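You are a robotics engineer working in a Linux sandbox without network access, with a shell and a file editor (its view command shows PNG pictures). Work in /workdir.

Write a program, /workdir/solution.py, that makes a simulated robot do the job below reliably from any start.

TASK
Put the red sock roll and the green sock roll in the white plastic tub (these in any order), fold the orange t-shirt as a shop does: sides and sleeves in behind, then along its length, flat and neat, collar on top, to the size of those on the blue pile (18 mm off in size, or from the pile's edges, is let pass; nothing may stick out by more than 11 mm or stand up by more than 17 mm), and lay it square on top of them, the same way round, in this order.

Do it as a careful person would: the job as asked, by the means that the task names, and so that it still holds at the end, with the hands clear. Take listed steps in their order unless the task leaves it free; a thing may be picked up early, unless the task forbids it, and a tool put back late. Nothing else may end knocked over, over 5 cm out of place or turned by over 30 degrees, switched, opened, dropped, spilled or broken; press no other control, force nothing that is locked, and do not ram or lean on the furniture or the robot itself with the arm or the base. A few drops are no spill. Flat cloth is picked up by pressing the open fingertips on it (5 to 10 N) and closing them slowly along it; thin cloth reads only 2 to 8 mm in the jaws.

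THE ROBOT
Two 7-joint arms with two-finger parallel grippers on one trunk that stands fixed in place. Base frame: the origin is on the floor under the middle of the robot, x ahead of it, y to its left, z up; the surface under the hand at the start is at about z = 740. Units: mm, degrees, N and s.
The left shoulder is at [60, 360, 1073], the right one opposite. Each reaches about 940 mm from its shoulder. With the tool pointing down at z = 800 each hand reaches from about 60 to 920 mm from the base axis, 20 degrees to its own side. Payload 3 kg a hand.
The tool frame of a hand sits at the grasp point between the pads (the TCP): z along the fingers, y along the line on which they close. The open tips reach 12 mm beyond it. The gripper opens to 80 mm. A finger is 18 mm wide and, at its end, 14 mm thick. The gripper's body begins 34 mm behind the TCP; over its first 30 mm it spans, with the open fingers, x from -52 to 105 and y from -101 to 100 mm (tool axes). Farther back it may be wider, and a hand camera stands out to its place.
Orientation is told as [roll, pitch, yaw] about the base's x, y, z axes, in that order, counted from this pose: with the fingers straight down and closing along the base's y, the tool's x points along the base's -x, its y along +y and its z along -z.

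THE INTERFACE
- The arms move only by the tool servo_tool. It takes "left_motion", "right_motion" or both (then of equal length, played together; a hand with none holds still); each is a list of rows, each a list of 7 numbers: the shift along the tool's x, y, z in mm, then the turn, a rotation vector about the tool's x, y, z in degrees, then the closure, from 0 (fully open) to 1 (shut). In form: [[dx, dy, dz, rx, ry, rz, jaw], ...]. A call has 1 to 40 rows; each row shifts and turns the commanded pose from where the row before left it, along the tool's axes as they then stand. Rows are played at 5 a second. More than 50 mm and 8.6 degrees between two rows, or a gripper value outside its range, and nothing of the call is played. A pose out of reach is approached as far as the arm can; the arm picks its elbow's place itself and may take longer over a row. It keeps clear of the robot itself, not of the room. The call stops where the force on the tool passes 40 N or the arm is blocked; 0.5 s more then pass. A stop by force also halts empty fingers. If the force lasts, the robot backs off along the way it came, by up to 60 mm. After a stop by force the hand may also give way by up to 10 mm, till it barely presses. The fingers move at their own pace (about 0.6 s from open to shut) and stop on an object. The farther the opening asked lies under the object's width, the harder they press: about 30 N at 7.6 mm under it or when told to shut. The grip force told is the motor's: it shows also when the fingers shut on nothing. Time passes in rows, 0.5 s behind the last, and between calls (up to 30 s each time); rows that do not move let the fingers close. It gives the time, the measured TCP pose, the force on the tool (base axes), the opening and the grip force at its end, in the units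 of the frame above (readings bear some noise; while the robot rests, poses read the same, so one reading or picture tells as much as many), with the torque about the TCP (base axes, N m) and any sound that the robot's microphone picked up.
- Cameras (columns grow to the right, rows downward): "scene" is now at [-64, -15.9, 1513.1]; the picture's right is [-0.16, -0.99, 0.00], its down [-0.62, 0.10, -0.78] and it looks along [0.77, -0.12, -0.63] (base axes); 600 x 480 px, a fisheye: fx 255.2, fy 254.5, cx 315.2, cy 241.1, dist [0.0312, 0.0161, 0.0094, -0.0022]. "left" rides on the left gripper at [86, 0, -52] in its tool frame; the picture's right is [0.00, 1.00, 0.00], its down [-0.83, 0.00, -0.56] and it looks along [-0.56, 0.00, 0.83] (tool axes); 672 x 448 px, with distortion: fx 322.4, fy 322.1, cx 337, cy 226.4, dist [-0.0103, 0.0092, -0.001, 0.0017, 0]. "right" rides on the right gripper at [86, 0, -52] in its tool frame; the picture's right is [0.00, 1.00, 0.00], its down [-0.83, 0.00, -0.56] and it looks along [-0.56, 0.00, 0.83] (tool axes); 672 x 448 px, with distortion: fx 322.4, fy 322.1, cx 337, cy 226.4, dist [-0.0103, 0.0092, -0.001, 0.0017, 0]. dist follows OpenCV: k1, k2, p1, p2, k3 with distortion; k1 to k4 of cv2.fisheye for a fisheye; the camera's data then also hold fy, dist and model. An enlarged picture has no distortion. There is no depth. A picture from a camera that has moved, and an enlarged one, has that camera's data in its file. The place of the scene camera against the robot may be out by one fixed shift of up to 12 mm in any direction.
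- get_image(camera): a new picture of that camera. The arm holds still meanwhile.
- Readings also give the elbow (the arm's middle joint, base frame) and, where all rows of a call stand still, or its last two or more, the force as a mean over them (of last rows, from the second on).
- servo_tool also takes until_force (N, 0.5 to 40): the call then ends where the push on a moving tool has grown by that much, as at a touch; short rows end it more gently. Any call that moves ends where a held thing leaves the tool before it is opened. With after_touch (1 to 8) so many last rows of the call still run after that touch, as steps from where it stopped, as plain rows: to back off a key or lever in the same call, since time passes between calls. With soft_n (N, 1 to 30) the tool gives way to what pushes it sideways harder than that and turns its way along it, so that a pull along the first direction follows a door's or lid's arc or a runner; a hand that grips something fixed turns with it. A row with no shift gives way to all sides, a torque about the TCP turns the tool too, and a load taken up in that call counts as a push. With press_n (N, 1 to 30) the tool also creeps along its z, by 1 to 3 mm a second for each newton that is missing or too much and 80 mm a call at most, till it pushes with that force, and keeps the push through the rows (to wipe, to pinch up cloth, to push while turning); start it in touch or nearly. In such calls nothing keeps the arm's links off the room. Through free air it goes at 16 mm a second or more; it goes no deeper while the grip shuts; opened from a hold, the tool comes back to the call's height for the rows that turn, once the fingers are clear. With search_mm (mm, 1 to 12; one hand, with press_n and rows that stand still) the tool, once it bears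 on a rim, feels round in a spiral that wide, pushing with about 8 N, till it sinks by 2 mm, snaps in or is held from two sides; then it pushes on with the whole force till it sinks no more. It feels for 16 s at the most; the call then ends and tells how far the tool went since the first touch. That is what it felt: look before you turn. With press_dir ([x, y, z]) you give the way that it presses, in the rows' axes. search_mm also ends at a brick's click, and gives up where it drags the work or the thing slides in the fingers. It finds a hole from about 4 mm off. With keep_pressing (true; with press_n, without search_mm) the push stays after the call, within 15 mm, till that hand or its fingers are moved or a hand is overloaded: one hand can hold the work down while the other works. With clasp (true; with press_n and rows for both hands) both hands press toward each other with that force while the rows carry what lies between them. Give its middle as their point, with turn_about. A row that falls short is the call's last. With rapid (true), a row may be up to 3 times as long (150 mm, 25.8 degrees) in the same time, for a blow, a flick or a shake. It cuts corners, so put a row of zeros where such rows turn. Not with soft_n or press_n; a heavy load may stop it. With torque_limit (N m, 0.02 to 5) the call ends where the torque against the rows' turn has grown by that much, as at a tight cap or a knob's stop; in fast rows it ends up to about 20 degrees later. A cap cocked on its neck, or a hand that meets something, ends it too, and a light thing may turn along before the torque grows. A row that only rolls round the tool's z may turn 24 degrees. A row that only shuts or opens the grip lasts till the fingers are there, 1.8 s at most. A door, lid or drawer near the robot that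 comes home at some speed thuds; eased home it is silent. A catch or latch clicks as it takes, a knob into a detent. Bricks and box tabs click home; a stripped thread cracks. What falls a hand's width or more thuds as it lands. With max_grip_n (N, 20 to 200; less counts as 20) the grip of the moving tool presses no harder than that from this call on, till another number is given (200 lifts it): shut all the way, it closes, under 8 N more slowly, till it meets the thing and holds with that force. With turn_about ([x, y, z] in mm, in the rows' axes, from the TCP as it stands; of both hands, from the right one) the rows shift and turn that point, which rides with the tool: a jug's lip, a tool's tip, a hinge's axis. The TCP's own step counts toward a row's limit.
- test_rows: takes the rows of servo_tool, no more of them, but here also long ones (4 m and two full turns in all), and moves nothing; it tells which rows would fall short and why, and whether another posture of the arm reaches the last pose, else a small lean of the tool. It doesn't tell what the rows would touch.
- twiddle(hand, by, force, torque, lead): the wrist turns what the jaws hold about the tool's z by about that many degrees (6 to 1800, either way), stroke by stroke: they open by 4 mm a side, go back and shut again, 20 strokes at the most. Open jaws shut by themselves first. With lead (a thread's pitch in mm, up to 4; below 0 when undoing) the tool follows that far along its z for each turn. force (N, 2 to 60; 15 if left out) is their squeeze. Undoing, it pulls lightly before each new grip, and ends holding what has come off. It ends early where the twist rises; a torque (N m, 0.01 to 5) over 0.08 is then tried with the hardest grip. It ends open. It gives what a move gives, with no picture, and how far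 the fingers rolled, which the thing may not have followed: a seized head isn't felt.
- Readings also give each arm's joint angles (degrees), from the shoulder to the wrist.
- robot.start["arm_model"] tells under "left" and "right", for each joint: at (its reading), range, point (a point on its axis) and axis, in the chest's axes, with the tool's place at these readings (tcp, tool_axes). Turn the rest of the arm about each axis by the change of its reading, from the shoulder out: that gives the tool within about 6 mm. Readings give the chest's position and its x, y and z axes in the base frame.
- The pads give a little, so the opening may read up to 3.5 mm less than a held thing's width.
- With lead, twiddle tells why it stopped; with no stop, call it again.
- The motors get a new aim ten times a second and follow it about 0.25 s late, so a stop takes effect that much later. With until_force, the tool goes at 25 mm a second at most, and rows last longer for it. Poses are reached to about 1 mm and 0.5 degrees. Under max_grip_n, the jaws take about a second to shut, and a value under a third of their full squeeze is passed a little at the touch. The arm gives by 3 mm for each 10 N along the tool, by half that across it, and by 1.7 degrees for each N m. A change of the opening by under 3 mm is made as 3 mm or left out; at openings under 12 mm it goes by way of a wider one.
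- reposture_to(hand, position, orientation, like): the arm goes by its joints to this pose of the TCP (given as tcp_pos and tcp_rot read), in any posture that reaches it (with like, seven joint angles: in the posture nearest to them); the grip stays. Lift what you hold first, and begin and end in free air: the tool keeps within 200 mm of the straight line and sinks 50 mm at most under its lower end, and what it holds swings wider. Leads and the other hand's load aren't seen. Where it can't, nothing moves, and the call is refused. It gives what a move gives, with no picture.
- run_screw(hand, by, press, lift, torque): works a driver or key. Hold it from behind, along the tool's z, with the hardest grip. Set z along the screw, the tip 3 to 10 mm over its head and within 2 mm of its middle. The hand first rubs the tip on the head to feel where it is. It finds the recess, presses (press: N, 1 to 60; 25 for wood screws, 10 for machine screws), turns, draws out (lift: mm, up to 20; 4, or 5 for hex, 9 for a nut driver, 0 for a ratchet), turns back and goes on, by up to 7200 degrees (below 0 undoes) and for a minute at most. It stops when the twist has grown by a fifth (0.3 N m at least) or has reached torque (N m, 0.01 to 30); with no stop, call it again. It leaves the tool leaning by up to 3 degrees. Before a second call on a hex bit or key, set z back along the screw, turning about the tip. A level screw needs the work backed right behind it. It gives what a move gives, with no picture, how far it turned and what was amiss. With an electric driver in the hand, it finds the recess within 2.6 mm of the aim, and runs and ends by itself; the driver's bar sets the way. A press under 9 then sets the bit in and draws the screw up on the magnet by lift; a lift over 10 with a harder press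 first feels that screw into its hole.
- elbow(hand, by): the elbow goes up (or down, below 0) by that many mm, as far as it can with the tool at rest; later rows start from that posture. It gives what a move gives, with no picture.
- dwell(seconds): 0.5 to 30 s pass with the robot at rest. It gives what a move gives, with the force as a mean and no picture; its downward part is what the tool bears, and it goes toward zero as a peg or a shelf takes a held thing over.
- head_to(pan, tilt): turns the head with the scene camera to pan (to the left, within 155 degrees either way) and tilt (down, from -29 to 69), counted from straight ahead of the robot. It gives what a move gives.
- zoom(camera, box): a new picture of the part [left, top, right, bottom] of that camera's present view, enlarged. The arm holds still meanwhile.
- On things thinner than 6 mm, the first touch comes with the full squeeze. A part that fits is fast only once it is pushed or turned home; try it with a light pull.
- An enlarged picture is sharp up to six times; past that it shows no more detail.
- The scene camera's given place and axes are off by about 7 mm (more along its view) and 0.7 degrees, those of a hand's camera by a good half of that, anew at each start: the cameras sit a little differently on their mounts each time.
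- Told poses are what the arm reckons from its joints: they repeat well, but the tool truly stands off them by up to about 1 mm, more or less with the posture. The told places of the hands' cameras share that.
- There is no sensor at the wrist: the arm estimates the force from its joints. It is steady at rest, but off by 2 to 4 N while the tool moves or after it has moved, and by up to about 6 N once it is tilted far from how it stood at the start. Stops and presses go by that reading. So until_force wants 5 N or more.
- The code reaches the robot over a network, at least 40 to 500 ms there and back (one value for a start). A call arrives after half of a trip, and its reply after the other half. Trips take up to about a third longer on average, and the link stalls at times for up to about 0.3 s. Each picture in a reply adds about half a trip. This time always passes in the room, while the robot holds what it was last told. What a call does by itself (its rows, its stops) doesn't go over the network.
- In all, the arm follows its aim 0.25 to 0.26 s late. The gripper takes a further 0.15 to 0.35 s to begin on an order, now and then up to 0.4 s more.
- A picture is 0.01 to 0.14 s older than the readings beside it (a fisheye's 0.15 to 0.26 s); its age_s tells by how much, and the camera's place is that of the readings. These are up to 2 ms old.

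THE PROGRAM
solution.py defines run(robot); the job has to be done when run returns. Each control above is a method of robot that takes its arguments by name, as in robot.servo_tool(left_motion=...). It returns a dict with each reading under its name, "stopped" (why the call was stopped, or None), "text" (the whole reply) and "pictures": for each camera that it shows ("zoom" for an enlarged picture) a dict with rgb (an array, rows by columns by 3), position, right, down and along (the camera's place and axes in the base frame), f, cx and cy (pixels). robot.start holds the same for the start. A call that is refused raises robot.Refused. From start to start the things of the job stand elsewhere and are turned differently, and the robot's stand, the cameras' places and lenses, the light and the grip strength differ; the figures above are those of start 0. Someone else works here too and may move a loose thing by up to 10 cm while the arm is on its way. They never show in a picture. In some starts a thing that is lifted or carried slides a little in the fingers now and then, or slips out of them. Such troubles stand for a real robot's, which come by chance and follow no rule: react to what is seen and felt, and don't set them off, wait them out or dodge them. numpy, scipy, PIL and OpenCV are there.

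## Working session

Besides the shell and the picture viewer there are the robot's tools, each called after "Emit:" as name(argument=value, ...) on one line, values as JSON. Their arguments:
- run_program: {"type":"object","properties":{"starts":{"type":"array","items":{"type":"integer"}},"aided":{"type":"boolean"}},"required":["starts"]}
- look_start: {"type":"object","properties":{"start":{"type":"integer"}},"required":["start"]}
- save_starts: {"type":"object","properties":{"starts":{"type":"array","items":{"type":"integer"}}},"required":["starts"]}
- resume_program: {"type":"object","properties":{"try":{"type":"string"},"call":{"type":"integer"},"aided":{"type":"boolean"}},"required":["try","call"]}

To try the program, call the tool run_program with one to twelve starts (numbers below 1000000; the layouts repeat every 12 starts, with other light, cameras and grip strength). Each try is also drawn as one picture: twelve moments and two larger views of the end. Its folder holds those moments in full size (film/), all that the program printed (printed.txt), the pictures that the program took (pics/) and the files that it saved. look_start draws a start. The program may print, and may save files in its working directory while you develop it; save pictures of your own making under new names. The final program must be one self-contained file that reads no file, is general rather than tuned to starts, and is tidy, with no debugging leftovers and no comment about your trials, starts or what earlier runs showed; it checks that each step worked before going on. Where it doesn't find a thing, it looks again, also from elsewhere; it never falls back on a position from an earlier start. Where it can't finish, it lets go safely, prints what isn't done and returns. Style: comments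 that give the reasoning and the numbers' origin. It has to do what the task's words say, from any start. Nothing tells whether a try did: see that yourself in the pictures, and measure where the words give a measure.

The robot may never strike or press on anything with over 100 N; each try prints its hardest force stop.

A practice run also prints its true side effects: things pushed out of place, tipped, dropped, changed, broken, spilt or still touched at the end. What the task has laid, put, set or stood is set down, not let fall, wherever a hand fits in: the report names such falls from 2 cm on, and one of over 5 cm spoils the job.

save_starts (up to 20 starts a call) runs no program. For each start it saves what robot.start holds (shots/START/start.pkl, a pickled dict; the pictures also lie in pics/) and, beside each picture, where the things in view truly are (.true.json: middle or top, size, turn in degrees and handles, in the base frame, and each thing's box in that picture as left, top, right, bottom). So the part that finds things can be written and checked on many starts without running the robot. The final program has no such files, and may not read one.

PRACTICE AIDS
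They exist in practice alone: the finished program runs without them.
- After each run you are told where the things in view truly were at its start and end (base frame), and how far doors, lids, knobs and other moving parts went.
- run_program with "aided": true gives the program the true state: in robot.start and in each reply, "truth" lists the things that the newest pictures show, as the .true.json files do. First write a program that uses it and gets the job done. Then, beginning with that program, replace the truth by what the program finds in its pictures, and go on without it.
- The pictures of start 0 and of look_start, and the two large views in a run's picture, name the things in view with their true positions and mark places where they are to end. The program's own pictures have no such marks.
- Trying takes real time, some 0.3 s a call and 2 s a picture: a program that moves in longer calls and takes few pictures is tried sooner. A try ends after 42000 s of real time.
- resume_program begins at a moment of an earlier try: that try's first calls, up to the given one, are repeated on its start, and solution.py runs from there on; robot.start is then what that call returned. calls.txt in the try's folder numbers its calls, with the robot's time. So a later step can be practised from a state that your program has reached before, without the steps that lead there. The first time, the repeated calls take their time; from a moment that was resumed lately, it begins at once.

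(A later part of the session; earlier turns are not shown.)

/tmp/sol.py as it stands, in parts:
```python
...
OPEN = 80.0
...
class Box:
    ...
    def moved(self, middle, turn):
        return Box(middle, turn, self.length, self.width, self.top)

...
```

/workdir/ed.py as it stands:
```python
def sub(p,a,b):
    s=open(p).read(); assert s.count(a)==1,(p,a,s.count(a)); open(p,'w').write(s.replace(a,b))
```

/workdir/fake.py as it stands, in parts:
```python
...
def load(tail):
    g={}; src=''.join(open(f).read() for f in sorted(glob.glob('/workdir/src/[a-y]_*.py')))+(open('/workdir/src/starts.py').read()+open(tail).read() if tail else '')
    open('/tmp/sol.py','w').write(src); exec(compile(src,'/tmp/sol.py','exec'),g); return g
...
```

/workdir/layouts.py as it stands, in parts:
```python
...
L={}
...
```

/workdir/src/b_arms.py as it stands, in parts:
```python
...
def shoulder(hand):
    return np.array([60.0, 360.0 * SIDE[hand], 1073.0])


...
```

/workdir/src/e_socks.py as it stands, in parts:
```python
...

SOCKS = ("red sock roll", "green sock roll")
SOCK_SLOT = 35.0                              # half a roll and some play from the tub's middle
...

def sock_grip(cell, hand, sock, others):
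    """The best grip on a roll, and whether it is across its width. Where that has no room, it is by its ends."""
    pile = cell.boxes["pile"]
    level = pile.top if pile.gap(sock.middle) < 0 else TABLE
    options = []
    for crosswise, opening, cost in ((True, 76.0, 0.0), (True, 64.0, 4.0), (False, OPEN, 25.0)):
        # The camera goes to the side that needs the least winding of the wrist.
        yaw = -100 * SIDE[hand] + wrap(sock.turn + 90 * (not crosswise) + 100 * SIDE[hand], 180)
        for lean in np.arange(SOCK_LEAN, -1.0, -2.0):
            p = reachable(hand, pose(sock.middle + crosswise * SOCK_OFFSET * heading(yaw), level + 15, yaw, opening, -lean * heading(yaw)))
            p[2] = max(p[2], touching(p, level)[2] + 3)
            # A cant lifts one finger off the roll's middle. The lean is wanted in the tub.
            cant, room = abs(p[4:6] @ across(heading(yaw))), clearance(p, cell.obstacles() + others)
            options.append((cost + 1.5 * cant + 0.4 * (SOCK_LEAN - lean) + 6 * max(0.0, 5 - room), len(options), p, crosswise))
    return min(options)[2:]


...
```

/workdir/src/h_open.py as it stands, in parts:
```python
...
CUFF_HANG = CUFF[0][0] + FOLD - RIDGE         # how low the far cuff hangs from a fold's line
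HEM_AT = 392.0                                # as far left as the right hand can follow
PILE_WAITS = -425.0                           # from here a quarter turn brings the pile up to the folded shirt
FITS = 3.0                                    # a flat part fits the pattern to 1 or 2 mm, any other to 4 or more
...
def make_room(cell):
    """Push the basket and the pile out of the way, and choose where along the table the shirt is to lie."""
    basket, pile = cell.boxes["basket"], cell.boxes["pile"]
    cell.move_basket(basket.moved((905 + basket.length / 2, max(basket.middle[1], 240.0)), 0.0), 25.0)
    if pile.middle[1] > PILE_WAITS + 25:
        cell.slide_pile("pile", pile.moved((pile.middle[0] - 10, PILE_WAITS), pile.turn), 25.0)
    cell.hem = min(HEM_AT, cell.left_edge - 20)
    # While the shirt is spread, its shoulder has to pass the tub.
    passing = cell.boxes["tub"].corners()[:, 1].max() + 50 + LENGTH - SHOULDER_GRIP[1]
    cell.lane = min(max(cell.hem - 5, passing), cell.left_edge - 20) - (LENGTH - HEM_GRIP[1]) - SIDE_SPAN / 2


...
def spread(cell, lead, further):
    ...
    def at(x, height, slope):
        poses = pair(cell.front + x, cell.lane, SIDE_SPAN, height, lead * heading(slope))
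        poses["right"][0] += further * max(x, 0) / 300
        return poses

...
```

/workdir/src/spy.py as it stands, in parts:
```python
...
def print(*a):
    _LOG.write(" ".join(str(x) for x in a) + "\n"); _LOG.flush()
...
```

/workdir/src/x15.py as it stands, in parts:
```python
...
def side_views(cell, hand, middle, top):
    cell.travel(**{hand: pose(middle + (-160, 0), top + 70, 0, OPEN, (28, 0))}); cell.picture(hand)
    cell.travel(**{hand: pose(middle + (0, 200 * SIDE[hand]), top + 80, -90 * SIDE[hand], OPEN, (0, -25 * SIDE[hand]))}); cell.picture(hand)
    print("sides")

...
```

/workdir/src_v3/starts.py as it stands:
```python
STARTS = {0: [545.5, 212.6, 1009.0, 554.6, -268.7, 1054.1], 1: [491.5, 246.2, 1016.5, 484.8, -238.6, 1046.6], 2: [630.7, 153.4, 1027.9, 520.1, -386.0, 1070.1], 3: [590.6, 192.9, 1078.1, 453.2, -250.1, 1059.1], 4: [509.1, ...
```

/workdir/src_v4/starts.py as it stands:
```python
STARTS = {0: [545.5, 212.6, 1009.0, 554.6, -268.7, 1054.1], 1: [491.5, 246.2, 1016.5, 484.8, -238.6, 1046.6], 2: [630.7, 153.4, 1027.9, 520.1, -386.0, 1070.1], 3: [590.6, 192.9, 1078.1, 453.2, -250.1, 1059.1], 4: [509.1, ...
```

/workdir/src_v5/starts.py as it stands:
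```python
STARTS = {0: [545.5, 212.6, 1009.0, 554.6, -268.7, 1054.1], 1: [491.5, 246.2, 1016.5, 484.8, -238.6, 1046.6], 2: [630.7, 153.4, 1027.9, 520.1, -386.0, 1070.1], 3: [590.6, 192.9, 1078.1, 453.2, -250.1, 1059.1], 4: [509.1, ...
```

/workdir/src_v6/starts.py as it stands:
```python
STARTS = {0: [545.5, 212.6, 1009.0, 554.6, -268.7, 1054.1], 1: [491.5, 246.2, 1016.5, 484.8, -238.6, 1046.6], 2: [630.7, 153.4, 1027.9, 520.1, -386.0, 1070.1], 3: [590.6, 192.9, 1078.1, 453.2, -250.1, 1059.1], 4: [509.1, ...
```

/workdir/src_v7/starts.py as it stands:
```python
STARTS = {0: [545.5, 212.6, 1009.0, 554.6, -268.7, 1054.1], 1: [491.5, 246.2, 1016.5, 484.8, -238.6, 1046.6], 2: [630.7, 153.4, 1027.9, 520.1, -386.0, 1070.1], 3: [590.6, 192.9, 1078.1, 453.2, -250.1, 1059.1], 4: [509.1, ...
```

```bash
cd /workdir && python3 - <<'EOF'
from ed import sub
sub('src/h_open.py','HEM_AT = 392.0 ','HEM_AT = 372.0 ')
sub('src/h_open.py','max(cell.hem - 5, passing)','max(cell.hem - 18, passing)')
sub('src/h_open.py','''        poses["right"][0] += further * max(x, 0) / 300
''','''        farthest = shoulder("right")[0] + np.sqrt(FARTHEST ** 2 - (poses["right"][1] - shoulder("right")[1]) ** 2)
        poses["right"][0] = min(poses["right"][0] + further * max(x, 0) / 300, farthest)
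''')
sub('src/h_open.py','PILE_WAITS = ','''FARTHEST = 878.0                              # reach along the table from the shoulder, leaning 33 degrees
PILE_WAITS = ''')
sub('src/x15.py','middle + (-160, 0), top + 70, 0, OPEN, (28, 0))','middle + (-150, 0), top + 80, 0, OPEN, (22, 0))')
EOF
timeout 570 python3 fake.py src/x15.py 6 9 2>&1 | cut -c1-200 | grep -v "^>> take\|^>> lay\|^sleeve\|^packet" | tail -130
```

```text
===== 6
variant 6 side 12.0 30.0 20.0 g 20.0 205.0 nose 26.0 120.0 20.0 ('right',)
>> push basket [1062.  466.] 0 t=43
>> push pile [ 691. -425.] 1 t=57
room [[1060.8  466.5] 0.0 318x238] [[ 692.4 -425.6] 1.0 233x212] 188.068
>> spread t=121
spread [[745.4 -69.9] 88.0 m0.5] [[743.9 -68.1] 87.9 m0.4] 428.93 0.08
>> spread t=143
spread [[807.9 -63.1] 94.9 m0.4] [[807. -61.] 95.0 m0.4] 428.997 0.0
>> fold_near_side t=157
far fold [108.0, 60.0] [108.0, 463.0] [[910.9   5.9] 95.1 m0.0] 132.476 53.137 [550.0, 44.0]
>> fold_in_half t=172
strip [[652.8 129. ] 90.0 484x213] [-104.0, -104.0] [104.0, 104.0] [209.0, 209.0] 486.0 [0.0, 0.0, 0.0, 0.0, 0.0, 0.0, 0.0, 0.0, 0.0]
shoulders [[93.0, 34.0], [-97.0, 36.0]]
sides
>> push pile [ 606. -259.] 54 t=215
>> push pile [ 646. -136.] 90 t=231
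>> push pile [ 653. -117.] 90 t=244
>> push pile [653. -54.] 90 t=256
pile [[654.2 -54.8] 90.0 231x210] [[652.8 -54.2] 90.0 233x212]
>> draw_onto_pile t=269
stacked [[652.8 -54. ] 90.0 230x207] [[654.2 -54.8] 90.0 231x210]
sides
>> push full pile [ 590. -206.] 44 t=300
>> push full pile [ 651. -349.] 1 t=312
>> push full pile [ 701. -214.] 1 t=328
>> push basket [713. 466.] -3 t=342
back [[713.8 465.9] -3.1 315x238] [[654.2 -54.8] 90.0 231x210] [[ 933.8 -177.4] -82.9 188x141] [[ 703.3 -213.7] 1.2 238x218] [[713.4 465.9] -3.0 314x238] [[ 700.9 -213.6] 1.0 232x211]
stacked [[ 701.  -213.7] 1.3 229x210] [[ 703.3 -213.7] 1.2 238x218]
sides
t=364
===== 9
variant 9 side 8.0 24.0 20.0 g 0.0 160.0 nose 38.0 80.0 20.0 ('left', 'right')
>> push basket [1063.  309.] 0 t=43
room [[1061.5  309. ] 0.0 316x238] [[ 699.8 -432. ] 2.1 233x211] 126.5
>> spread t=108
spread [[ 745.2 -131.5] 88.0 m0.5] [[ 743.9 -129.6] 87.9 m0.4] 428.869 0.08
>> spread t=129
spread [[ 808.2 -124.6] 94.9 m0.4] [[ 807.  -122.6] 95.0 m0.4] 429.095 0.0
>> fold_near_side t=144
far fold [108.0, 60.0] [108.0, 463.0] [[910.9 -55.5] 95.1 m0.0] 138.52 60.149 [548.0, -18.0]
>> fold_in_half t=158
strip [[652.8 129. ] 90.0 484x213] [-104.0, -104.0] [104.0, 104.0] [209.0, 209.0] 486.0 [0.0, 0.0, 0.0, 0.0, 0.0, 0.0, 0.0, 0.0, 0.0]
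shoulders [[93.0, 34.0], [-97.0, 36.0]]
sides
>> push pile [ 613. -268.] 54 t=201
>> push pile [ 654. -145.] 90 t=216
>> push pile [ 653. -117.] 90 t=229
>> push pile [653. -54.] 90 t=242
pile [[654.2 -54. ] 90.0 230x210] [[652.8 -54. ] 90.0 233x211]
>> draw_onto_pile t=255
stacked [[652.8 -54. ] 90.0 230x207] [[654.2 -54. ] 90.0 230x210]
sides
>> push full pile [ 590. -205.] 44 t=293
>> push full pile [ 651. -344.] 2 t=306
>> push full pile [ 700. -431.] 2 t=322
>> push basket [721. 309.] 5 t=335
back [[721.2 309.5] 4.9 314x238] [[654.2 -54. ] 90.0 230x210] [[ 935.6 -327.6] 86.8 188x139] [[ 702.3 -431. ] 2.0 238x218] [[720.6 309.4] 4.9 315x238] [[ 699.8 -431. ] 2.0 233x211]
stacked [[ 700.1 -431. ] 2.1 230x209] [[ 702.3 -431. ] 2.0 238x218]
sides
t=358
```

```bash
cd /workdir && grep -n "HEM_AT =\|FARTHEST" src/h_open.py && grep -h "^truly\|sock" runs/018_start0/printed.txt runs/018_start10/printed.txt 2>/dev/null | head -3; cat > t_sock2.py <<'EOF'
from fake import *
np.set_printoptions(precision=1,suppress=True,linewidth=200)
g=load('src/x15.py'); B=g['Box']
class C: pass
for n in range(12):
    l=dict(L[n]); l.setdefault('pile',(678,-334,-90))
    c=C(); c.boxes={'pile':B(l['pile'][:2],l['pile'][2]+90,231,208,781),'basket':B(l['basket'][:2],l['basket'][2]+90,310,234,800),'tub':B(l['tub'][:2],l['tub'][2],182,129,785)}
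    c.obstacles=lambda: list(c.boxes.values())
    red=B(l['red sock roll'][:2],l['red sock roll'][2],66,44,785); gr=B(l['green sock roll'][:2],l['green sock roll'][2],66,44,785)
    print(n,g['sock_grip'](c,'right',red,[B(gr.middle,gr.turn,68,54,785)]),g['sock_grip'](c,'right',gr,[]))
    if n in (0,10):
        for d in (58,66,75):
            r2=red.moved(gr.middle-(d,0),gr.turn); print('   adjacent',d,g['sock_grip'](c,'right',r2,[B(gr.middle,gr.turn,68,54,785)]))
        for d in (30,60,90):
            try: print('   far',d,g['sock_grip'](c,'right',gr.moved(gr.middle+(d,20),gr.turn),[]))
            except Exception as e: print('   far',d,repr(e))
EOF
python3 t_sock2.py
```

```text
14:HEM_AT = 372.0                                # as far left as the right hand can follow
15:FARTHEST = 878.0                              # reach along the table from the shoulder, leaning 33 degrees
162:        farthest = shoulder("right")[0] + np.sqrt(FARTHEST ** 2 - (poses["right"][1] - shoulder("right")[1]) ** 2)
0 (array([ 625.9, -188.1,  755. ,  101. ,    5. ,  -25.5,   76. ]), True) (array([ 760.9, -191.1,  755. ,   81. ,   -4.1,  -25.7,   76. ]), True)
   adjacent 58 (array([ 702. , -197. ,  755. ,  171. ,   25.7,   -4.1,   80. ]), False)
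   adjacent 66 (array([ 694. , -197. ,  755. ,  171. ,   25.7,   -4.1,   80. ]), False)
   adjacent 75 (array([ 685. , -197. ,  755. ,  171. ,   25.7,   -4.1,   80. ]), False)
   far 30 (array([ 790.9, -171.1,  755. ,   81. ,   -2.8,  -17.8,   76. ]), True)
   far 60 (array([ 820.9, -171.1,  755. ,   81. ,   -0.3,   -2. ,   76. ]), True)
   far 90 (array([ 850.9, -171.1,  755. ,   81. ,    7.8,    1.9,   76. ]), True)
1 (array([ 667.4, -167.2,  755. ,  105. ,    6.7,  -25.1,   76. ]), True) (array([ 767.8, -185.1,  755. ,   82. ,   -3.6,  -25.7,   76. ]), True)
2 (array([ 625.5, -326.2,  755. ,   76. ,   -6.3,  -25.2,   76. ]), True) (array([ 750.4, -343. ,  755. ,   86. ,   -1.8,  -25.9,   76. ]), True)
3 (array([ 618.2, -215.7,  755. ,  118. ,   12.2,  -23. ,   76. ]), True) (array([ 744.3, -223. ,  755. ,   87. ,   -1.4,  -26. ,   76. ]), True)
4 (array([ 615. , -286.3,  755. ,   71. ,   -4.6,  -13.2,   76. ]), True) (array([ 747.4, -291. ,  755. ,   86. ,   -1.8,  -25.9,   76. ]), True)
5 (array([ 627. , -224.3,  755. ,   71. ,   -4.6,  -13.2,   76. ]), True) (array([ 769.8, -234.1,  755. ,  102. ,    5.4,  -25.4,   76. ]), True)
6 (array([637.1, -33. , 755. ,  89. ,  -0.5, -26. ,  76. ]), True) (array([762.3, -26.5, 755. ,  67. ,  -0.8,  -1.8,  76. ]), True)
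7 (array([ 654.1, -169.3,  755. ,  108. ,    8. ,  -24.7,   76. ]), True) (array([ 746.6, -175. ,  755. ,   84. ,   -2.7,  -25.9,   76. ]), True)
8 (array([ 637.2, -115.4,  755. ,   69. ,   -9.3,  -24.3,   76. ]), True) (array([ 738.7, -144.2,  755. ,   74. ,   -7.2,  -25. ,   76. ]), True)
9 (array([ 641.6, -222.2,  755. ,   75. ,   -6.7,  -25.1,   76. ]), True) (array([ 754.8, -262.1,  755. ,   82. ,   -3.6,  -25.7,   76. ]), True)
10 (array([ 657.2, -135.4,  755. ,   68. ,   -5.2,  -13. ,   76. ]), True) (array([ 778.7, -126.2,  755. ,   74. ,   -3.9,  -13.5,   76. ]), True)
   adjacent 58 (array([ 719. , -132. ,  755. ,  164. ,   25. ,   -7.2,   80. ]), False)
   adjacent 66 (array([ 711. , -132. ,  755. ,  164. ,   25. ,   -7.2,   80. ]), False)
   adjacent 75 (array([ 702. , -132. ,  755. ,  164. ,   25. ,   -7.2,   80. ]), False)
   far 30 (array([ 808.7, -106.2,  755. ,   74. ,    0.9,    0.3,   76. ]), True)
   far 60 (array([ 838.7, -106.2,  755. ,   74. ,    9.5,    3.1,   76. ]), True)
   far 90 (array([ 868.7, -106.2,  759.5,   74. ,   19.1,    6. ,   76. ]), True)
11 (array([ 617.6, -326.6,  755. ,   64. ,   -6.1,  -12.6,   76. ]), True) (array([ 758.8, -316.3,  755. ,   73. ,   -7.6,  -24.9,   76. ]), True)
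```

```bash
cd /workdir && ./build.sh src/starts.py src/x15.py
```

```text
(no output)
```

Emit:
run_program(starts=[0,1,2,3,4,5,6,7,8,9,10,11], aided=true)

```text
start 0: the program ran to its end; ended at 309 s after 124 calls; force stops 0; side effects: wa tee is still touched; picture: runs/020_start0/film.png
truly, at the start (base frame, mm): red sock roll middle [627.0, -194.0, 762.0], turned -79.0 degrees; tub top [941.0, -318.0, 744.0], turned -84.0 degrees; green sock roll middle [760.0, -197.0, 762.0], turned -99.0 degrees; orange t-shirt middle [735.0, 362.0, 769.0], its own corners (two of the hem, then the upper outer ends) [[723.0, 277.0, 746.0], [768.0, 355.0, 758.0], [633.0, 356.0, 745.0], [806.0, 336.0, 745.0]], the middle of its top edge [659.0, 440.0, 747.0], 19% lying open; folded blue t-shirt middle [698.0, -389.0, 771.0], turned -75.0 degrees; grey laundry basket middle [733.0, 370.0, 770.0], turned -99.0 degrees; folded blue t-shirt middle [705.0, -393.0, 750.0], turned -77.0 degrees
truly, at the end (base frame, mm): red sock roll middle [927.0, -285.0, 766.0], turned 7.0 degrees; tub top [941.0, -318.0, 744.0], turned -84.0 degrees; green sock roll middle [935.0, -358.0, 766.0], turned 6.0 degrees; orange t-shirt middle [660.0, 111.0, 746.0], its own corners (two of the hem, then the upper outer ends) [[606.0, 366.0, 754.0], [695.0, 358.0, 747.0], [604.0, -23.0, 748.0], [688.0, -6.0, 766.0]], the middle of its top edge [670.0, -101.0, 743.0], 53% lying open; white plastic tub middle [941.0, -318.0, 762.0], turned -84.0 degrees; folded blue t-shirt middle [705.0, -416.0, 750.0], turned -74.0 degrees; folded blue t-shirt middle [697.0, -417.0, 771.0], turned -71.0 degrees

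start 1: the program ran to its end; ended at 510 s after 242 calls; force stops 1, the hardest at 40 N; side effects: none; picture: runs/020_start1/film.png
truly, at the start (base frame, mm): red sock roll middle [669.0, -173.0, 762.0], turned -75.0 degrees; tub top [917.0, -275.0, 744.0], turned -90.0 degrees; green sock roll middle [767.0, -191.0, 762.0], turned -98.0 degrees; orange t-shirt middle [742.0, 318.0, 769.0], its own corners (two of the hem, then the upper outer ends) [[737.0, 233.0, 746.0], [774.0, 314.0, 758.0], [641.0, 304.0, 745.0], [814.0, 297.0, 745.0]], the middle of its top edge [660.0, 390.0, 747.0], 19% lying open; folded blue t-shirt middle [685.0, -374.0, 771.0], turned -83.0 degrees; grey laundry basket middle [739.0, 326.0, 770.0], turned -94.0 degrees; folded blue t-shirt middle [692.0, -378.0, 750.0], turned -86.0 degrees
truly, at the end (base frame, mm): red sock roll middle [907.0, -237.0, 766.0], turned 1.0 degrees; tub top [916.0, -275.0, 744.0], turned -90.0 degrees; green sock roll middle [906.0, -309.0, 766.0], turned 1.0 degrees; orange t-shirt middle [692.0, -389.0, 793.0], its own corners (two of the hem, then the upper outer ends) [[803.0, -322.0, 783.0], [803.0, -417.0, 784.0], [719.0, -369.0, 787.0], [722.0, -313.0, 791.0]], the middle of its top edge [805.0, -387.0, 783.0], 27% lying open; folded blue t-shirt middle [671.0, -372.0, 771.0], turned -82.0 degrees; folded blue t-shirt middle [673.0, -373.0, 750.0], turned -84.0 degrees; grey laundry basket middle [745.0, 326.0, 770.0], turned -94.0 degrees; white plastic tub middle [916.0, -275.0, 762.0], turned -90.0 degrees

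start 2: the program ran to its end; ended at 420 s after 160 calls; force stops 1, the hardest at 40 N; side effects: wa pile was pushed out of place; picture: runs/020_start2/film.png
truly, at the start (base frame, mm): red sock roll middle [624.0, -332.0, 762.0], turned -104.0 degrees; tub top [936.0, -455.0, 744.0], turned -86.0 degrees; green sock roll middle [750.0, -349.0, 762.0], turned -94.0 degrees; orange t-shirt middle [712.0, 191.0, 769.0], its own corners (two of the hem, then the upper outer ends) [[716.0, 105.0, 746.0], [744.0, 190.0, 758.0], [613.0, 165.0, 745.0], [785.0, 178.0, 745.0]], the middle of its top edge [622.0, 253.0, 747.0], 19% lying open; grey laundry basket middle [708.0, 198.0, 770.0], turned -88.0 degrees; folded blue t-shirt middle [683.0, -526.0, 771.0], turned -97.0 degrees; folded blue t-shirt middle [689.0, -532.0, 750.0], turned -100.0 degrees
truly, at the end (base frame, mm): red sock roll middle [930.0, -492.0, 766.0], turned 5.0 degrees; green sock roll middle [922.0, -420.0, 766.0], turned 4.0 degrees; orange t-shirt middle [652.0, -77.0, 792.0], its own corners (two of the hem, then the upper outer ends) [[591.0, 42.0, 794.0], [678.0, 49.0, 788.0], [624.0, -65.0, 796.0], [586.0, -81.0, 790.0]], the middle of its top edge [645.0, 31.0, 788.0], 30% lying open; folded blue t-shirt middle [649.0, -78.0, 771.0], turned 5.0 degrees; folded blue t-shirt middle [650.0, -73.0, 750.0], turned 4.0 degrees; white plastic tub middle [935.0, -453.0, 762.0], turned -86.0 degrees

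start 3: the program ran to its end; ended at 402 s after 167 calls; force stops 1, the hardest at 40 N; side effects: wa pile was pushed out of place; picture: runs/020_start3/film.png
truly, at the start (base frame, mm): red sock roll middle [621.0, -221.0, 762.0], turned -62.0 degrees; tub top [927.0, -335.0, 744.0], turned -83.0 degrees; green sock roll middle [744.0, -229.0, 762.0], turned -93.0 degrees; orange t-shirt middle [711.0, 285.0, 769.0], its own corners (two of the hem, then the upper outer ends) [[713.0, 199.0, 746.0], [744.0, 283.0, 758.0], [612.0, 262.0, 745.0], [785.0, 270.0, 745.0]], the middle of its top edge [624.0, 350.0, 747.0], 19% lying open; grey laundry basket middle [708.0, 292.0, 770.0], turned -90.0 degrees; folded blue t-shirt middle [693.0, -427.0, 771.0], turned -89.0 degrees; folded blue t-shirt middle [699.0, -432.0, 750.0], turned -92.0 degrees
truly, at the end (base frame, mm): red sock roll middle [921.0, -375.0, 766.0], turned 6.0 degrees; green sock roll middle [911.0, -300.0, 766.0], turned 8.0 degrees; orange t-shirt middle [647.0, -59.0, 784.0], its own corners (two of the hem, then the upper outer ends) [[583.0, 51.0, 750.0], [677.0, 52.0, 747.0], [620.0, -15.0, 777.0], [572.0, -52.0, 790.0]], the middle of its top edge [642.0, 37.0, 746.0], 29% lying open; folded blue t-shirt middle [639.0, -142.0, 771.0], turned 1.0 degrees; folded blue t-shirt middle [646.0, -111.0, 750.0], turned 0.0 degrees; white plastic tub middle [925.0, -335.0, 762.0], turned -83.0 degrees

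start 4: the program ran to its end; ended at 392 s after 158 calls; force stops 1, the hardest at 40 N; side effects: wa pile was pushed out of place; picture: runs/020_start4/film.png
truly, at the start (base frame, mm): red sock roll middle [613.0, -292.0, 762.0], turned -109.0 degrees; tub top [947.0, -403.0, 744.0], turned -96.0 degrees; green sock roll middle [747.0, -297.0, 762.0], turned -94.0 degrees; orange t-shirt middle [723.0, 261.0, 769.0], its own corners (two of the hem, then the upper outer ends) [[707.0, 177.0, 746.0], [755.0, 253.0, 758.0], [621.0, 259.0, 745.0], [792.0, 232.0, 745.0]], the middle of its top edge [650.0, 342.0, 747.0], 19% lying open; folded blue t-shirt middle [678.0, -482.0, 771.0], turned -95.0 degrees; folded blue t-shirt middle [684.0, -488.0, 750.0], turned -98.0 degrees; grey laundry basket middle [721.0, 269.0, 770.0], turned -101.0 degrees
truly, at the end (base frame, mm): red sock roll middle [942.0, -368.0, 766.0], turned -7.0 degrees; tub top [946.0, -405.0, 744.0], turned -96.0 degrees; green sock roll middle [932.0, -441.0, 766.0], turned -5.0 degrees; orange t-shirt middle [638.0, -44.0, 788.0], its own corners (two of the hem, then the upper outer ends) [[589.0, 75.0, 769.0], [675.0, 66.0, 756.0], [693.0, 2.0, 788.0], [526.0, -89.0, 788.0]], the middle of its top edge [645.0, 62.0, 763.0], 27% lying open; folded blue t-shirt middle [613.0, -105.0, 771.0], turned -9.0 degrees; folded blue t-shirt middle [625.0, -63.0, 750.0], turned -5.0 degrees

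start 5: the program ran to its end; ended at 383 s after 166 calls; force stops 2, the hardest at 40 N; side effects: wa pile was pushed out of place; picture: runs/020_start5/film.png
truly, at the start (base frame, mm): red sock roll middle [625.0, -230.0, 762.0], turned -109.0 degrees; tub top [920.0, -368.0, 744.0], turned -102.0 degrees; green sock roll middle [771.0, -240.0, 762.0], turned -78.0 degrees; orange t-shirt middle [737.0, 255.0, 769.0], its own corners (two of the hem, then the upper outer ends) [[726.0, 170.0, 746.0], [769.0, 248.0, 758.0], [635.0, 247.0, 745.0], [807.0, 229.0, 745.0]], the middle of its top edge [660.0, 332.0, 747.0], 19% lying open; grey laundry basket middle [734.0, 263.0, 770.0], turned -98.0 degrees; folded blue t-shirt middle [683.0, -414.0, 771.0], turned -87.0 degrees; folded blue t-shirt middle [690.0, -419.0, 750.0], turned -90.0 degrees
truly, at the end (base frame, mm): red sock roll middle [918.0, -328.0, 766.0], turned -10.0 degrees; green sock roll middle [903.0, -403.0, 766.0], turned -12.0 degrees; orange t-shirt middle [650.0, -41.0, 792.0], its own corners (two of the hem, then the upper outer ends) [[589.0, 62.0, 790.0], [696.0, 61.0, 790.0], [632.0, 9.0, 793.0], [612.0, -9.0, 786.0]], the middle of its top edge [643.0, 72.0, 789.0], 30% lying open; folded blue t-shirt middle [646.0, -49.0, 771.0], turned 4.0 degrees; folded blue t-shirt middle [648.0, -39.0, 750.0], turned 2.0 degrees; white plastic tub middle [919.0, -369.0, 762.0], turned -102.0 degrees

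start 6: the program ran to its end; ended at 321 s after 115 calls; force stops 0; side effects: wa pile was pushed out of place; picture: runs/020_start6/film.png
truly, at the start (base frame, mm): red sock roll middle [637.0, -39.0, 762.0], turned -91.0 degrees; tub top [935.0, -177.0, 744.0], turned -83.0 degrees; green sock roll middle [760.0, -32.0, 762.0], turned -113.0 degrees; orange t-shirt middle [716.0, 459.0, 769.0], its own corners (two of the hem, then the upper outer ends) [[712.0, 373.0, 746.0], [749.0, 455.0, 758.0], [615.0, 442.0, 745.0], [788.0, 439.0, 745.0]], the middle of its top edge [633.0, 529.0, 747.0], 19% lying open; folded blue t-shirt middle [699.0, -215.0, 771.0], turned -89.0 degrees; folded blue t-shirt middle [705.0, -220.0, 750.0], turned -91.0 degrees; grey laundry basket middle [713.0, 466.0, 770.0], turned -93.0 degrees
truly, at the end (base frame, mm): red sock roll middle [923.0, -139.0, 766.0], turned 7.0 degrees; tub top [935.0, -177.0, 744.0], turned -83.0 degrees; green sock roll middle [938.0, -210.0, 766.0], turned 8.0 degrees; orange t-shirt middle [755.0, 156.0, 747.0], its own corners (two of the hem, then the upper outer ends) [[654.0, 400.0, 742.0], [859.0, 405.0, 750.0], [735.0, 20.0, 751.0], [540.0, 59.0, 745.0]], the middle of its top edge [797.0, -51.0, 742.0], 70% lying open; folded blue t-shirt middle [693.0, -419.0, 771.0], turned -87.0 degrees; folded blue t-shirt middle [701.0, -420.0, 750.0], turned -88.0 degrees

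start 7: the program ran to its end; ended at 280 s after 116 calls; force stops 0; side effects: wa tee is still touched; picture: runs/020_start7/film.png
truly, at the start (base frame, mm): red sock roll middle [656.0, -175.0, 762.0], turned -72.0 degrees; tub top [940.0, -283.0, 744.0], turned -90.0 degrees; green sock roll middle [746.0, -181.0, 762.0], turned -96.0 degrees; orange t-shirt middle [736.0, 309.0, 769.0], its own corners (two of the hem, then the upper outer ends) [[728.0, 224.0, 746.0], [769.0, 304.0, 758.0], [635.0, 298.0, 745.0], [808.0, 286.0, 745.0]], the middle of its top edge [657.0, 384.0, 747.0], 19% lying open; grey laundry basket middle [734.0, 317.0, 770.0], turned -96.0 degrees; folded blue t-shirt middle [698.0, -394.0, 771.0], turned -82.0 degrees; folded blue t-shirt middle [705.0, -399.0, 750.0], turned -85.0 degrees
truly, at the end (base frame, mm): red sock roll middle [930.0, -244.0, 766.0], turned -3.0 degrees; tub top [940.0, -284.0, 744.0], turned -90.0 degrees; green sock roll middle [930.0, -314.0, 767.0], turned 0.0 degrees; orange t-shirt middle [655.0, 104.0, 746.0], its own corners (two of the hem, then the upper outer ends) [[592.0, 365.0, 753.0], [693.0, 350.0, 747.0], [603.0, -31.0, 749.0], [691.0, -5.0, 757.0]], the middle of its top edge [661.0, -112.0, 742.0], 56% lying open; white plastic tub middle [940.0, -284.0, 762.0], turned -90.0 degrees; folded blue t-shirt middle [703.0, -418.0, 750.0], turned -83.0 degrees; folded blue t-shirt middle [695.0, -418.0, 771.0], turned -80.0 degrees

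start 8: the program ran to its end; ended at 208 s after 95 calls; force stops 1, the hardest at 40 N; side effects: wa pile was pushed out of place; picture: runs/020_start8/film.png
truly, at the start (base frame, mm): red sock roll middle [635.0, -121.0, 762.0], turned -111.0 degrees; tub top [943.0, -264.0, 744.0], turned -96.0 degrees; green sock roll middle [737.0, -150.0, 762.0], turned -106.0 degrees; orange t-shirt middle [738.0, 391.0, 769.0], its own corners (two of the hem, then the upper outer ends) [[744.0, 305.0, 746.0], [771.0, 391.0, 758.0], [640.0, 363.0, 745.0], [813.0, 379.0, 745.0]], the middle of its top edge [648.0, 452.0, 747.0], 19% lying open; folded blue t-shirt middle [699.0, -315.0, 771.0], turned -89.0 degrees; folded blue t-shirt middle [705.0, -320.0, 750.0], turned -91.0 degrees; grey laundry basket middle [735.0, 398.0, 770.0], turned -87.0 degrees
truly, at the end (base frame, mm): red sock roll middle [938.0, -227.0, 766.0], turned -6.0 degrees; tub top [943.0, -264.0, 744.0], turned -95.0 degrees; green sock roll middle [929.0, -297.0, 766.0], turned -5.0 degrees; orange t-shirt middle [752.0, 99.0, 746.0], its own corners (two of the hem, then the upper outer ends) [[855.0, 335.0, 767.0], [740.0, 265.0, 741.0], [508.0, 8.0, 705.0], [741.0, 18.0, 756.0]], the middle of its top edge [749.0, -116.0, 742.0], 71% lying open; folded blue t-shirt middle [693.0, -419.0, 771.0], turned -87.0 degrees; folded blue t-shirt middle [701.0, -420.0, 750.0], turned -89.0 degrees

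start 9: the program ran to its end; ended at 406 s after 151 calls; force stops 1, the hardest at 41 N; side effects: wa pile was pushed out of place; picture: runs/020_start9/film.png
truly, at the start (base frame, mm): red sock roll middle [640.0, -228.0, 762.0], turned -105.0 degrees; tub top [937.0, -328.0, 744.0], turned -93.0 degrees; green sock roll middle [754.0, -268.0, 762.0], turned -98.0 degrees; orange t-shirt middle [724.0, 301.0, 769.0], its own corners (two of the hem, then the upper outer ends) [[732.0, 216.0, 746.0], [756.0, 302.0, 758.0], [626.0, 271.0, 745.0], [798.0, 292.0, 745.0]], the middle of its top edge [631.0, 360.0, 747.0], 19% lying open; grey laundry basket middle [720.0, 309.0, 770.0], turned -85.0 degrees; folded blue t-shirt middle [698.0, -431.0, 771.0], turned -88.0 degrees; folded blue t-shirt middle [705.0, -437.0, 750.0], turned -90.0 degrees
truly, at the end (base frame, mm): red sock roll middle [929.0, -287.0, 766.0], turned 0.0 degrees; tub top [936.0, -330.0, 744.0], turned -92.0 degrees; green sock roll middle [926.0, -365.0, 766.0], turned -2.0 degrees; orange t-shirt middle [648.0, -70.0, 791.0], its own corners (two of the hem, then the upper outer ends) [[594.0, 50.0, 778.0], [683.0, 61.0, 783.0], [615.0, -41.0, 787.0], [638.0, -93.0, 788.0]], the middle of its top edge [640.0, 34.0, 789.0], 30% lying open; folded blue t-shirt middle [642.0, -82.0, 771.0], turned 8.0 degrees; folded blue t-shirt middle [644.0, -72.0, 750.0], turned 6.0 degrees; white plastic tub middle [936.0, -330.0, 762.0], turned -92.0 degrees

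start 10: the program ran to its end; ended at 447 s after 170 calls; force stops 2, the hardest at 40 N; side effects: wa pile was pushed out of place; picture: runs/020_start10/film.png
truly, at the start (base frame, mm): red sock roll middle [655.0, -141.0, 762.0], turned -112.0 degrees; tub top [909.0, -249.0, 744.0], turned -92.0 degrees; green sock roll middle [777.0, -132.0, 762.0], turned -106.0 degrees; orange t-shirt middle [724.0, 407.0, 769.0], its own corners (two of the hem, then the upper outer ends) [[737.0, 322.0, 746.0], [756.0, 410.0, 758.0], [628.0, 370.0, 745.0], [799.0, 402.0, 745.0]], the middle of its top edge [628.0, 458.0, 747.0], 19% lying open; grey laundry basket middle [719.0, 414.0, 770.0], turned -81.0 degrees
truly, at the end (base frame, mm): red sock roll middle [905.0, -210.0, 766.0], turned -3.0 degrees; tub top [908.0, -249.0, 744.0], turned -92.0 degrees; green sock roll middle [899.0, -283.0, 766.0], turned -2.0 degrees; orange t-shirt middle [641.0, -40.0, 793.0], its own corners (two of the hem, then the upper outer ends) [[586.0, 77.0, 790.0], [679.0, 68.0, 788.0], [616.0, -4.0, 803.0], [579.0, -27.0, 792.0]], the middle of its top edge [652.0, 71.0, 789.0], 28% lying open; folded blue t-shirt middle [634.0, -43.0, 771.0], turned 0.0 degrees; folded blue t-shirt middle [634.0, -40.0, 750.0], turned -2.0 degrees; white plastic tub middle [908.0, -249.0, 762.0], turned -92.0 degrees

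start 11: the program ran to its end; ended at 432 s after 160 calls; force stops 1, the hardest at 40 N; side effects: wa pile was pushed out of place; picture: runs/020_start11/film.png
truly, at the start (base frame, mm): red sock roll middle [615.0, -332.0, 762.0], turned -116.0 degrees; tub top [941.0, -440.0, 744.0], turned -83.0 degrees; green sock roll middle [757.0, -322.0, 762.0], turned -107.0 degrees; orange t-shirt middle [723.0, 219.0, 769.0], its own corners (two of the hem, then the upper outer ends) [[718.0, 133.0, 746.0], [755.0, 215.0, 758.0], [622.0, 203.0, 745.0], [795.0, 199.0, 745.0]], the middle of its top edge [640.0, 290.0, 747.0], 19% lying open; grey laundry basket middle [720.0, 227.0, 770.0], turned -94.0 degrees; folded blue t-shirt middle [681.0, -510.0, 771.0], turned -89.0 degrees; folded blue t-shirt middle [688.0, -515.0, 750.0], turned -91.0 degrees
truly, at the end (base frame, mm): red sock roll middle [938.0, -475.0, 766.0], turned 7.0 degrees; green sock roll middle [925.0, -402.0, 766.0], turned 6.0 degrees; orange t-shirt middle [645.0, -73.0, 789.0], its own corners (two of the hem, then the upper outer ends) [[564.0, 28.0, 772.0], [673.0, 40.0, 770.0], [597.0, -36.0, 798.0], [586.0, -105.0, 794.0]], the middle of its top edge [636.0, 34.0, 765.0], 28% lying open; folded blue t-shirt middle [642.0, -126.0, 771.0], turned 1.0 degrees; folded blue t-shirt middle [647.0, -86.0, 750.0], turned 0.0 degrees; white plastic tub middle [940.0, -438.0, 762.0], turned -84.0 degrees
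```

```bash
cd /workdir; for s in 0 1 2 3 4 5 6 7 8 9 10 11; do grep -h "^variant\|^spread\|^far fold\|^strip\|^TROUBLE\|^opening\|^socks\|^packet\|^pile\|^stacked\|^back\|^shoulders\|^Trace" runs/020_start$s/log.txt | cut -c1-230; grep -c leant runs/020_start$s/log.txt; done
```

```text
variant 0 side 12.0 30.0 20.0 g 20.0 180.0 nose 26.0 80.0 0.0 ('left', 'right')
spread [[ 750.6 -124.3] 83.8 m1.4] [[ 734.5 -130.4] 78.1 m1.0] 429.352 0.097
spread [[ 828.8 -136.9] 97.2 m1.0] [[ 818.5 -134. ] 95.6 m0.6] 434.087 0.006
far fold [99.0, 60.0] [100.0, 464.0] [[919.5 -64.9] 96.6 m0.0] 133.775 45.182 [557.0, -40.0]
strip [[659.5 132.8] 90.0 489x214] [-103.0, -106.0] [105.0, 98.0] [208.0, 204.0] 484.5 [0.0, 0.0, 0.0, 0.0, 0.0, 0.0, -2.0, -2.0, 2.0]
shoulders [[94.0, 20.0], [-96.0, 26.0]]
TROUBLE a move was cut short: stopped in row 1 (left hand): the arm was blocked (arm near the other arm); the commanded pose is now the measured one
0
variant 1 side 8.0 24.0 40.0 g 20.0 180.0 nose 26.0 80.0 0.0 ('right',)
spread [[ 745.4 -123. ] 85.3 m1.5] [[ 718.6 -135.4] 78.3 m1.2] 423.898 0.099
spread [[ 826.8 -134.2] 97.6 m1.1] [[ 816.  -131.9] 95.9 m0.8] 433.885 0.009
far fold [96.0, 60.0] [100.0, 465.0] [[914.4 -62. ] 96.6 m0.0] 138.521 51.461 [551.0, -40.0]
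strip [[657.2 135.8] 91.9 490x228] [-113.0, -102.0] [110.0, 112.0] [224.0, 214.0] 481.082 [2.0, 2.0, 2.0, -0.0, -1.0, 0.0, 1.0, -1.0, -0.0]
shoulders [[99.0, 18.0], [-106.0, 31.0]]
packet [[661.3 256.3] 92.0 239x229] [-112.0, -109.0] [114.0, 111.0] [226.0, 219.0] [[-116.0, 103.0], [-117.0, 111.0], [-119.0, 112.0], [-116.0, 118.0], [-114.0, 105.0]]
pile [[647.5 -48. ] 90.0 232x200] [[655.5 -50.2] 92.0 230x207]
packet [[662.6 257. ] 91.1 242x230] [-113.0, -112.0] [115.0, 108.0] [228.0, 220.0] [[-118.0, 101.0], [-119.0, 112.0], [-120.0, 113.0], [-116.0, 116.0], [-114.0, 105.0]]
stacked [[657.2 -29.2] 90.0 234x213] [[647.5 -48. ] 90.0 232x200]
back [[744.1 325.3] -4.3 309x233] [[647.5 -48. ] 90.0 232x200] [[ 915.2 -276. ] -90.0 182x126] [[ 666.5 -172.6] -74.4 67x39] [[ 763.8 -189. ] 82.9 71x39] [[ 687.5 -383. ] 2.1 263x234] [[738.9 325.2] -4.4 308x233] [[ 682.5 -374.1] 
stacked [[ 691.9 -390.7] 3.8 236x218] [[ 687.5 -383. ] 2.1 263x234]
0
variant 2 side 12.0 30.0 0.0 g 0.0 180.0 nose 26.0 120.0 0.0 ('left', 'right')
spread [[ 753.5 -122.2] 86.3 m0.9] [[ 723.7 -139. ] 75.4 m1.5] 425.721 0.097
spread [[ 837.8 -146.3] 98.5 m1.1] [[ 817.7 -148.2] 95.8 m1.0] 432.702 0.009
far fold [91.0, 60.0] [100.0, 469.0] [[918.9 -73.5] 96.9 m0.0] 126.745 45.317 [564.0, -55.0]
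strip [[657.5 123.5] 92.2 491x228] [-112.0, -100.0] [107.0, 111.0] [219.0, 211.0] 483.062 [3.0, 2.0, 0.0, 1.0, 0.0, -1.0, -2.0, -1.0, -1.0]
shoulders [[96.0, 16.0], [-105.0, 32.0]]
packet [[659.9 234.6] 91.6 240x230] [-115.0, -99.0] [114.0, 107.0] [229.0, 207.0] [[-116.0, 110.0], [-117.0, 119.0], [-120.0, 110.0], [-116.0, 120.0], [-115.0, 106.0]]
pile [[649.  -73.5] 95.8 231x208] [[657.  -72.8] 91.6 231x210]
packet [[660.4 235.1] 90.8 241x228] [-115.0, -101.0] [114.0, 105.0] [229.0, 206.0] [[-116.0, 109.0], [-117.0, 119.0], [-119.0, 109.0], [-115.0, 120.0], [-114.0, 108.0]]
TROUBLE a move was cut short: out of reach
0
variant 3 side 8.0 24.0 20.0 g 0.0 180.0 nose 38.0 120.0 0.0 ('left', 'right')
spread [[ 756.8 -114. ] 86.7 m0.8] [[ 738.3 -129.9] 78.7 m1.1] 423.875 0.097
spread [[ 823.3 -138.2] 96.6 m0.8] [[ 807.9 -136.8] 94.6 m1.2] 433.706 0.01
far fold [98.0, 60.0] [102.0, 466.0] [[914.3 -67.3] 96.0 m0.0] 140.211 53.507 [549.0, -39.0]
strip [[654.8 132.5] 91.6 492x226] [-111.0, -105.0] [107.0, 112.0] [218.0, 217.0] 482.734 [4.0, 2.0, 0.0, 1.0, -1.0, 0.0, -2.0, -1.0, -2.0]
shoulders [[96.0, 17.0], [-104.0, 30.0]]
packet [[657.2 244.5] 90.0 238x228] [-111.0, -111.0] [114.0, 107.0] [225.0, 218.0] [[-115.0, 112.0], [-116.0, 117.0], [-118.0, 112.0], [-113.0, 119.0], [-110.0, 110.0]]
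pile [[646.8 -60. ] 90.0 232x201] [[655.5 -62.2] 90.0 231x208]
packet [[657.2 244.5] 90.0 238x228] [-111.0, -110.0] [114.0, 107.0] [225.0, 217.0] [[-115.0, 111.0], [-116.0, 118.0], [-118.0, 112.0], [-113.0, 119.0], [-110.0, 110.0]]
TROUBLE a move was cut short: out of reach
0
variant 4 side 12.0 30.0 40.0 g 40.0 205.0 nose 38.0 80.0 0.0 ('left', 'right')
spread [[ 748.  -121.9] 85.2 m1.1] [[ 729.4 -131.6] 78.2 m1.0] 427.693 0.099
spread [[ 825.7 -136.1] 97.9 m0.9] [[ 815.1 -133.2] 95.8 m0.7] 435.136 0.011
far fold [97.0, 60.0] [100.0, 465.0] [[913.8 -63.3] 96.6 m0.0] 132.785 44.667 [553.0, -43.0]
strip [[653.5 135.3] 91.1 492x213] [-103.0, -101.0] [103.0, 104.0] [206.0, 205.0] 484.215 [-1.0, 2.0, 0.0, 1.0, -1.0, -1.0, 0.0, -0.0, 0.0]
shoulders [[92.0, 20.0], [-96.0, 25.0]]
packet [[653.7 257.2] 85.5 230x228] [-116.0, -97.0] [112.0, 90.0] [229.0, 187.0] [[-112.0, 113.0], [-111.0, 114.0], [-114.0, 111.0], [-113.0, 112.0], [-108.0, 115.0]]
pile [[626.5 -46.5] 90.0 232x206] [[629.9 -44.6] 85.5 231x209]
packet [[653.5 257.3] 86.1 231x226] [-117.0, -95.0] [111.0, 91.0] [228.0, 186.0] [[-111.0, 115.0], [-111.0, 114.0], [-114.0, 110.0], [-114.0, 108.0], [-109.0, 114.0]]
TROUBLE a move was cut short: out of reach
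0
variant 5 side 8.0 24.0 0.0 g 40.0 205.0 nose 38.0 80.0 0.0 ('left', 'right')
spread [[ 755.9 -117.1] 89.7 m1.4] [[ 675.3 -155.8] 68.4 m0.9] 408.442 0.096
spread [[ 829.4 -132.2] 98.9 m1.0] [[ 822.1 -127.8] 97.5 m0.8] 435.052 0.006
far fold [96.0, 60.0] [104.0, 462.0] [[915.4 -58.1] 97.1 m0.0] 139.417 56.505 [551.0, -44.0]
strip [[655.1 138.2] 92.9 496x234] [-112.0, -107.0] [109.0, 114.0] [222.0, 220.0] 482.591 [4.0, 2.0, 2.0, 1.0, 0.0, -1.0, -2.0, -3.0, -1.0]
shoulders [[98.0, 18.0], [-105.0, 33.0]]
packet [[656.5 273.8] 90.0 252x230] [-111.0, -108.0] [116.0, 104.0] [227.0, 213.0] [[-124.0, 98.0], [-124.0, 114.0], [-126.0, 106.0], [-120.0, 123.0], [-116.0, 113.0]]
pile [[647.1 -39. ] 94.8 232x208] [[654.  -39.3] 90.0 230x208]
packet [[658. 273.] 90.0 253x229] [-112.0, -110.0] [116.0, 103.0] [228.0, 213.0] [[-125.0, 99.0], [-124.0, 115.0], [-126.0, 107.0], [-120.0, 122.0], [-115.0, 113.0]]
TROUBLE a move was cut short: out of reach
0
variant 6 side 12.0 30.0 20.0 g 20.0 205.0 nose 26.0 120.0 20.0 ('right',)
spread [[745.8 -51.9] 74.9 m0.8] [[716.5 -66.3] 65.3 m2.2] 421.294 0.098
spread [[812.6 -80.8] 100.5 m1.2] [[900.2 -32.1] 118.3 m2.7] 404.285 0.014
spread [[793.1 -76.3] 90.3 m1.1] [[872.7 -71.3] 103.0 m0.9] 396.056 0.093
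spread [[802.7 -66.5] 89.0 m1.5] [[906.4 -34.8] 107.2 m2.1] 403.549 0.016
TROUBLE the shirt does not lie open
0
variant 7 side 8.0 24.0 40.0 g 20.0 205.0 nose 26.0 120.0 20.0 ('left', 'right')
spread [[ 748.2 -122.2] 83.3 m1.3] [[ 736.7 -126.6] 79.6 m1.1] 428.083 0.098
spread [[ 828.3 -138.3] 97.6 m0.7] [[ 824.7 -131.7] 97.3 m0.8] 434.619 0.007
far fold [102.0, 60.0] [103.0, 458.0] [[921.5 -65.4] 97.5 m0.0] 143.109 55.044 [552.0, -44.0]
strip [[655.5 130.5] 90.2 500x221] [-106.0, -109.0] [105.0, 109.0] [212.0, 218.0] 487.357 [7.0, 7.0, 2.0, 2.0, 0.0, -0.0, -3.0, -4.0, -4.0]
shoulders [[94.0, 19.0], [-99.0, 29.0]]
TROUBLE a move was cut short: stopped in row 1 (left hand): the arm was blocked (arm near the other arm); the commanded pose is now the measured one
0
variant 8 side 12.0 30.0 0.0 g 0.0 160.0 nose 26.0 80.0 20.0 ('right',)
spread [[ 748.5 -129.1] 85.7 m1.6] [[1008.2 -163.2] 76.5 m6.1] 542.913 0.099
TROUBLE the shirt does not lie open
0
variant 9 side 8.0 24.0 20.0 g 0.0 160.0 nose 38.0 80.0 20.0 ('left', 'right')
spread [[ 750.3 -130.7] 85.7 m1.8] [[ 704.4 -151.2] 73.5 m1.3] 419.975 0.099
spread [[ 829.3 -133. ] 98.7 m1.3] [[ 819.4 -130. ] 97.7 m0.7] 433.507 0.007
far fold [92.0, 60.0] [106.0, 463.0] [[911.4 -59.7] 96.8 m0.0] 135.516 58.629 [552.0, -44.0]
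strip [[657.6 131.1] 91.4 490x225] [-111.0, -106.0] [104.0, 111.0] [215.0, 217.0] 484.587 [2.0, 1.0, 1.0, 2.0, 0.0, -0.0, -1.0, -1.0, -1.0]
shoulders [[93.0, 19.0], [-104.0, 30.0]]
packet [[662.5 232.3] 97.3 235x227] [-115.0, -103.0] [111.0, 109.0] [226.0, 213.0] [[-116.0, 116.0], [-116.0, 115.0], [-116.0, 116.0], [-112.0, 115.0], [-108.0, 115.0]]
pile [[643.2 -70.8] 98.1 231x204] [[655.5 -70. ] 97.3 231x208]
packet [[665.2 231.6] 97.6 236x229] [-116.0, -103.0] [110.0, 111.0] [226.0, 214.0] [[-116.0, 115.0], [-116.0, 117.0], [-117.0, 116.0], [-113.0, 115.0], [-110.0, 115.0]]
TROUBLE a move was cut short: out of reach
0
variant 10 side 12.0 30.0 40.0 g 40.0 160.0 nose 38.0 120.0 20.0 ('left', 'right')
spread [[ 742.6 -125.9] 84.7 m2.1] [[ 697.8 -142.9] 72.7 m1.4] 422.846 0.098
spread [[ 824.8 -136.2] 97.8 m1.0] [[ 812.  -135.4] 95.5 m0.6] 433.527 0.01
far fold [99.0, 60.0] [101.0, 467.0] [[914.7 -63.4] 96.7 m0.0] 134.147 45.922 [553.0, -42.0]
strip [[656.7 136.5] 91.9 487x226] [-109.0, -104.0] [106.0, 106.0] [214.0, 209.0] 479.095 [4.0, 1.0, 0.0, 0.0, -1.0, 0.0, -2.0, -1.0, -0.0]
shoulders [[95.0, 16.0], [-102.0, 27.0]]
packet [[650.  265.3] 89.0 238x222] [-113.0, -97.0] [111.0, 106.0] [223.0, 203.0] [[-110.0, 109.0], [-113.0, 106.0], [-118.0, 103.0], [-117.0, 119.0], [-118.0, 106.0]]
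pile [[639.2 -41.2] 90.0 231x198] [[644.8 -40.9] 89.0 231x206]
packet [[649.  264.8] 90.0 237x224] [-113.0, -96.0] [111.0, 108.0] [224.0, 204.0] [[-108.0, 112.0], [-111.0, 108.0], [-117.0, 104.0], [-117.0, 117.0], [-117.0, 106.0]]
TROUBLE a move was cut short: out of reach
0
variant 11 side 8.0 24.0 0.0 g 40.0 160.0 nose 38.0 120.0 20.0 ('left', 'right')
spread [[ 743.6 -122.7] 86.6 m0.9] [[ 706.5 -151.4] 72.2 m1.7] 418.042 0.098
spread [[ 822.8 -142. ] 97.3 m0.8] [[ 810.6 -138.8] 95.2 m0.9] 435.566 0.015
far fold [96.0, 60.0] [99.0, 464.0] [[910.7 -70.3] 96.2 m0.0] 138.489 50.494 [548.0, -46.0]
strip [[656.3 121.4] 91.0 496x224] [-105.0, -111.0] [107.0, 110.0] [211.0, 222.0] 484.084 [6.0, 6.0, 1.0, 1.0, 0.0, -0.0, -2.0, -3.0, -3.0]
shoulders [[96.0, 16.0], [-98.0, 27.0]]
packet [[655.3 248. ] 90.8 248x224] [-110.0, -101.0] [110.0, 107.0] [221.0, 208.0] [[-120.0, 106.0], [-121.0, 108.0], [-123.0, 107.0], [-122.0, 123.0], [-122.0, 111.0]]
pile [[648.  -64.2] 94.5 232x207] [[655.5 -63.9] 90.8 232x208]
packet [[658. 249.] 90.0 248x224] [-112.0, -104.0] [109.0, 104.0] [221.0, 209.0] [[-121.0, 105.0], [-122.0, 113.0], [-124.0, 106.0], [-121.0, 124.0], [-122.0, 110.0]]
TROUBLE a move was cut short: out of reach
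0
```

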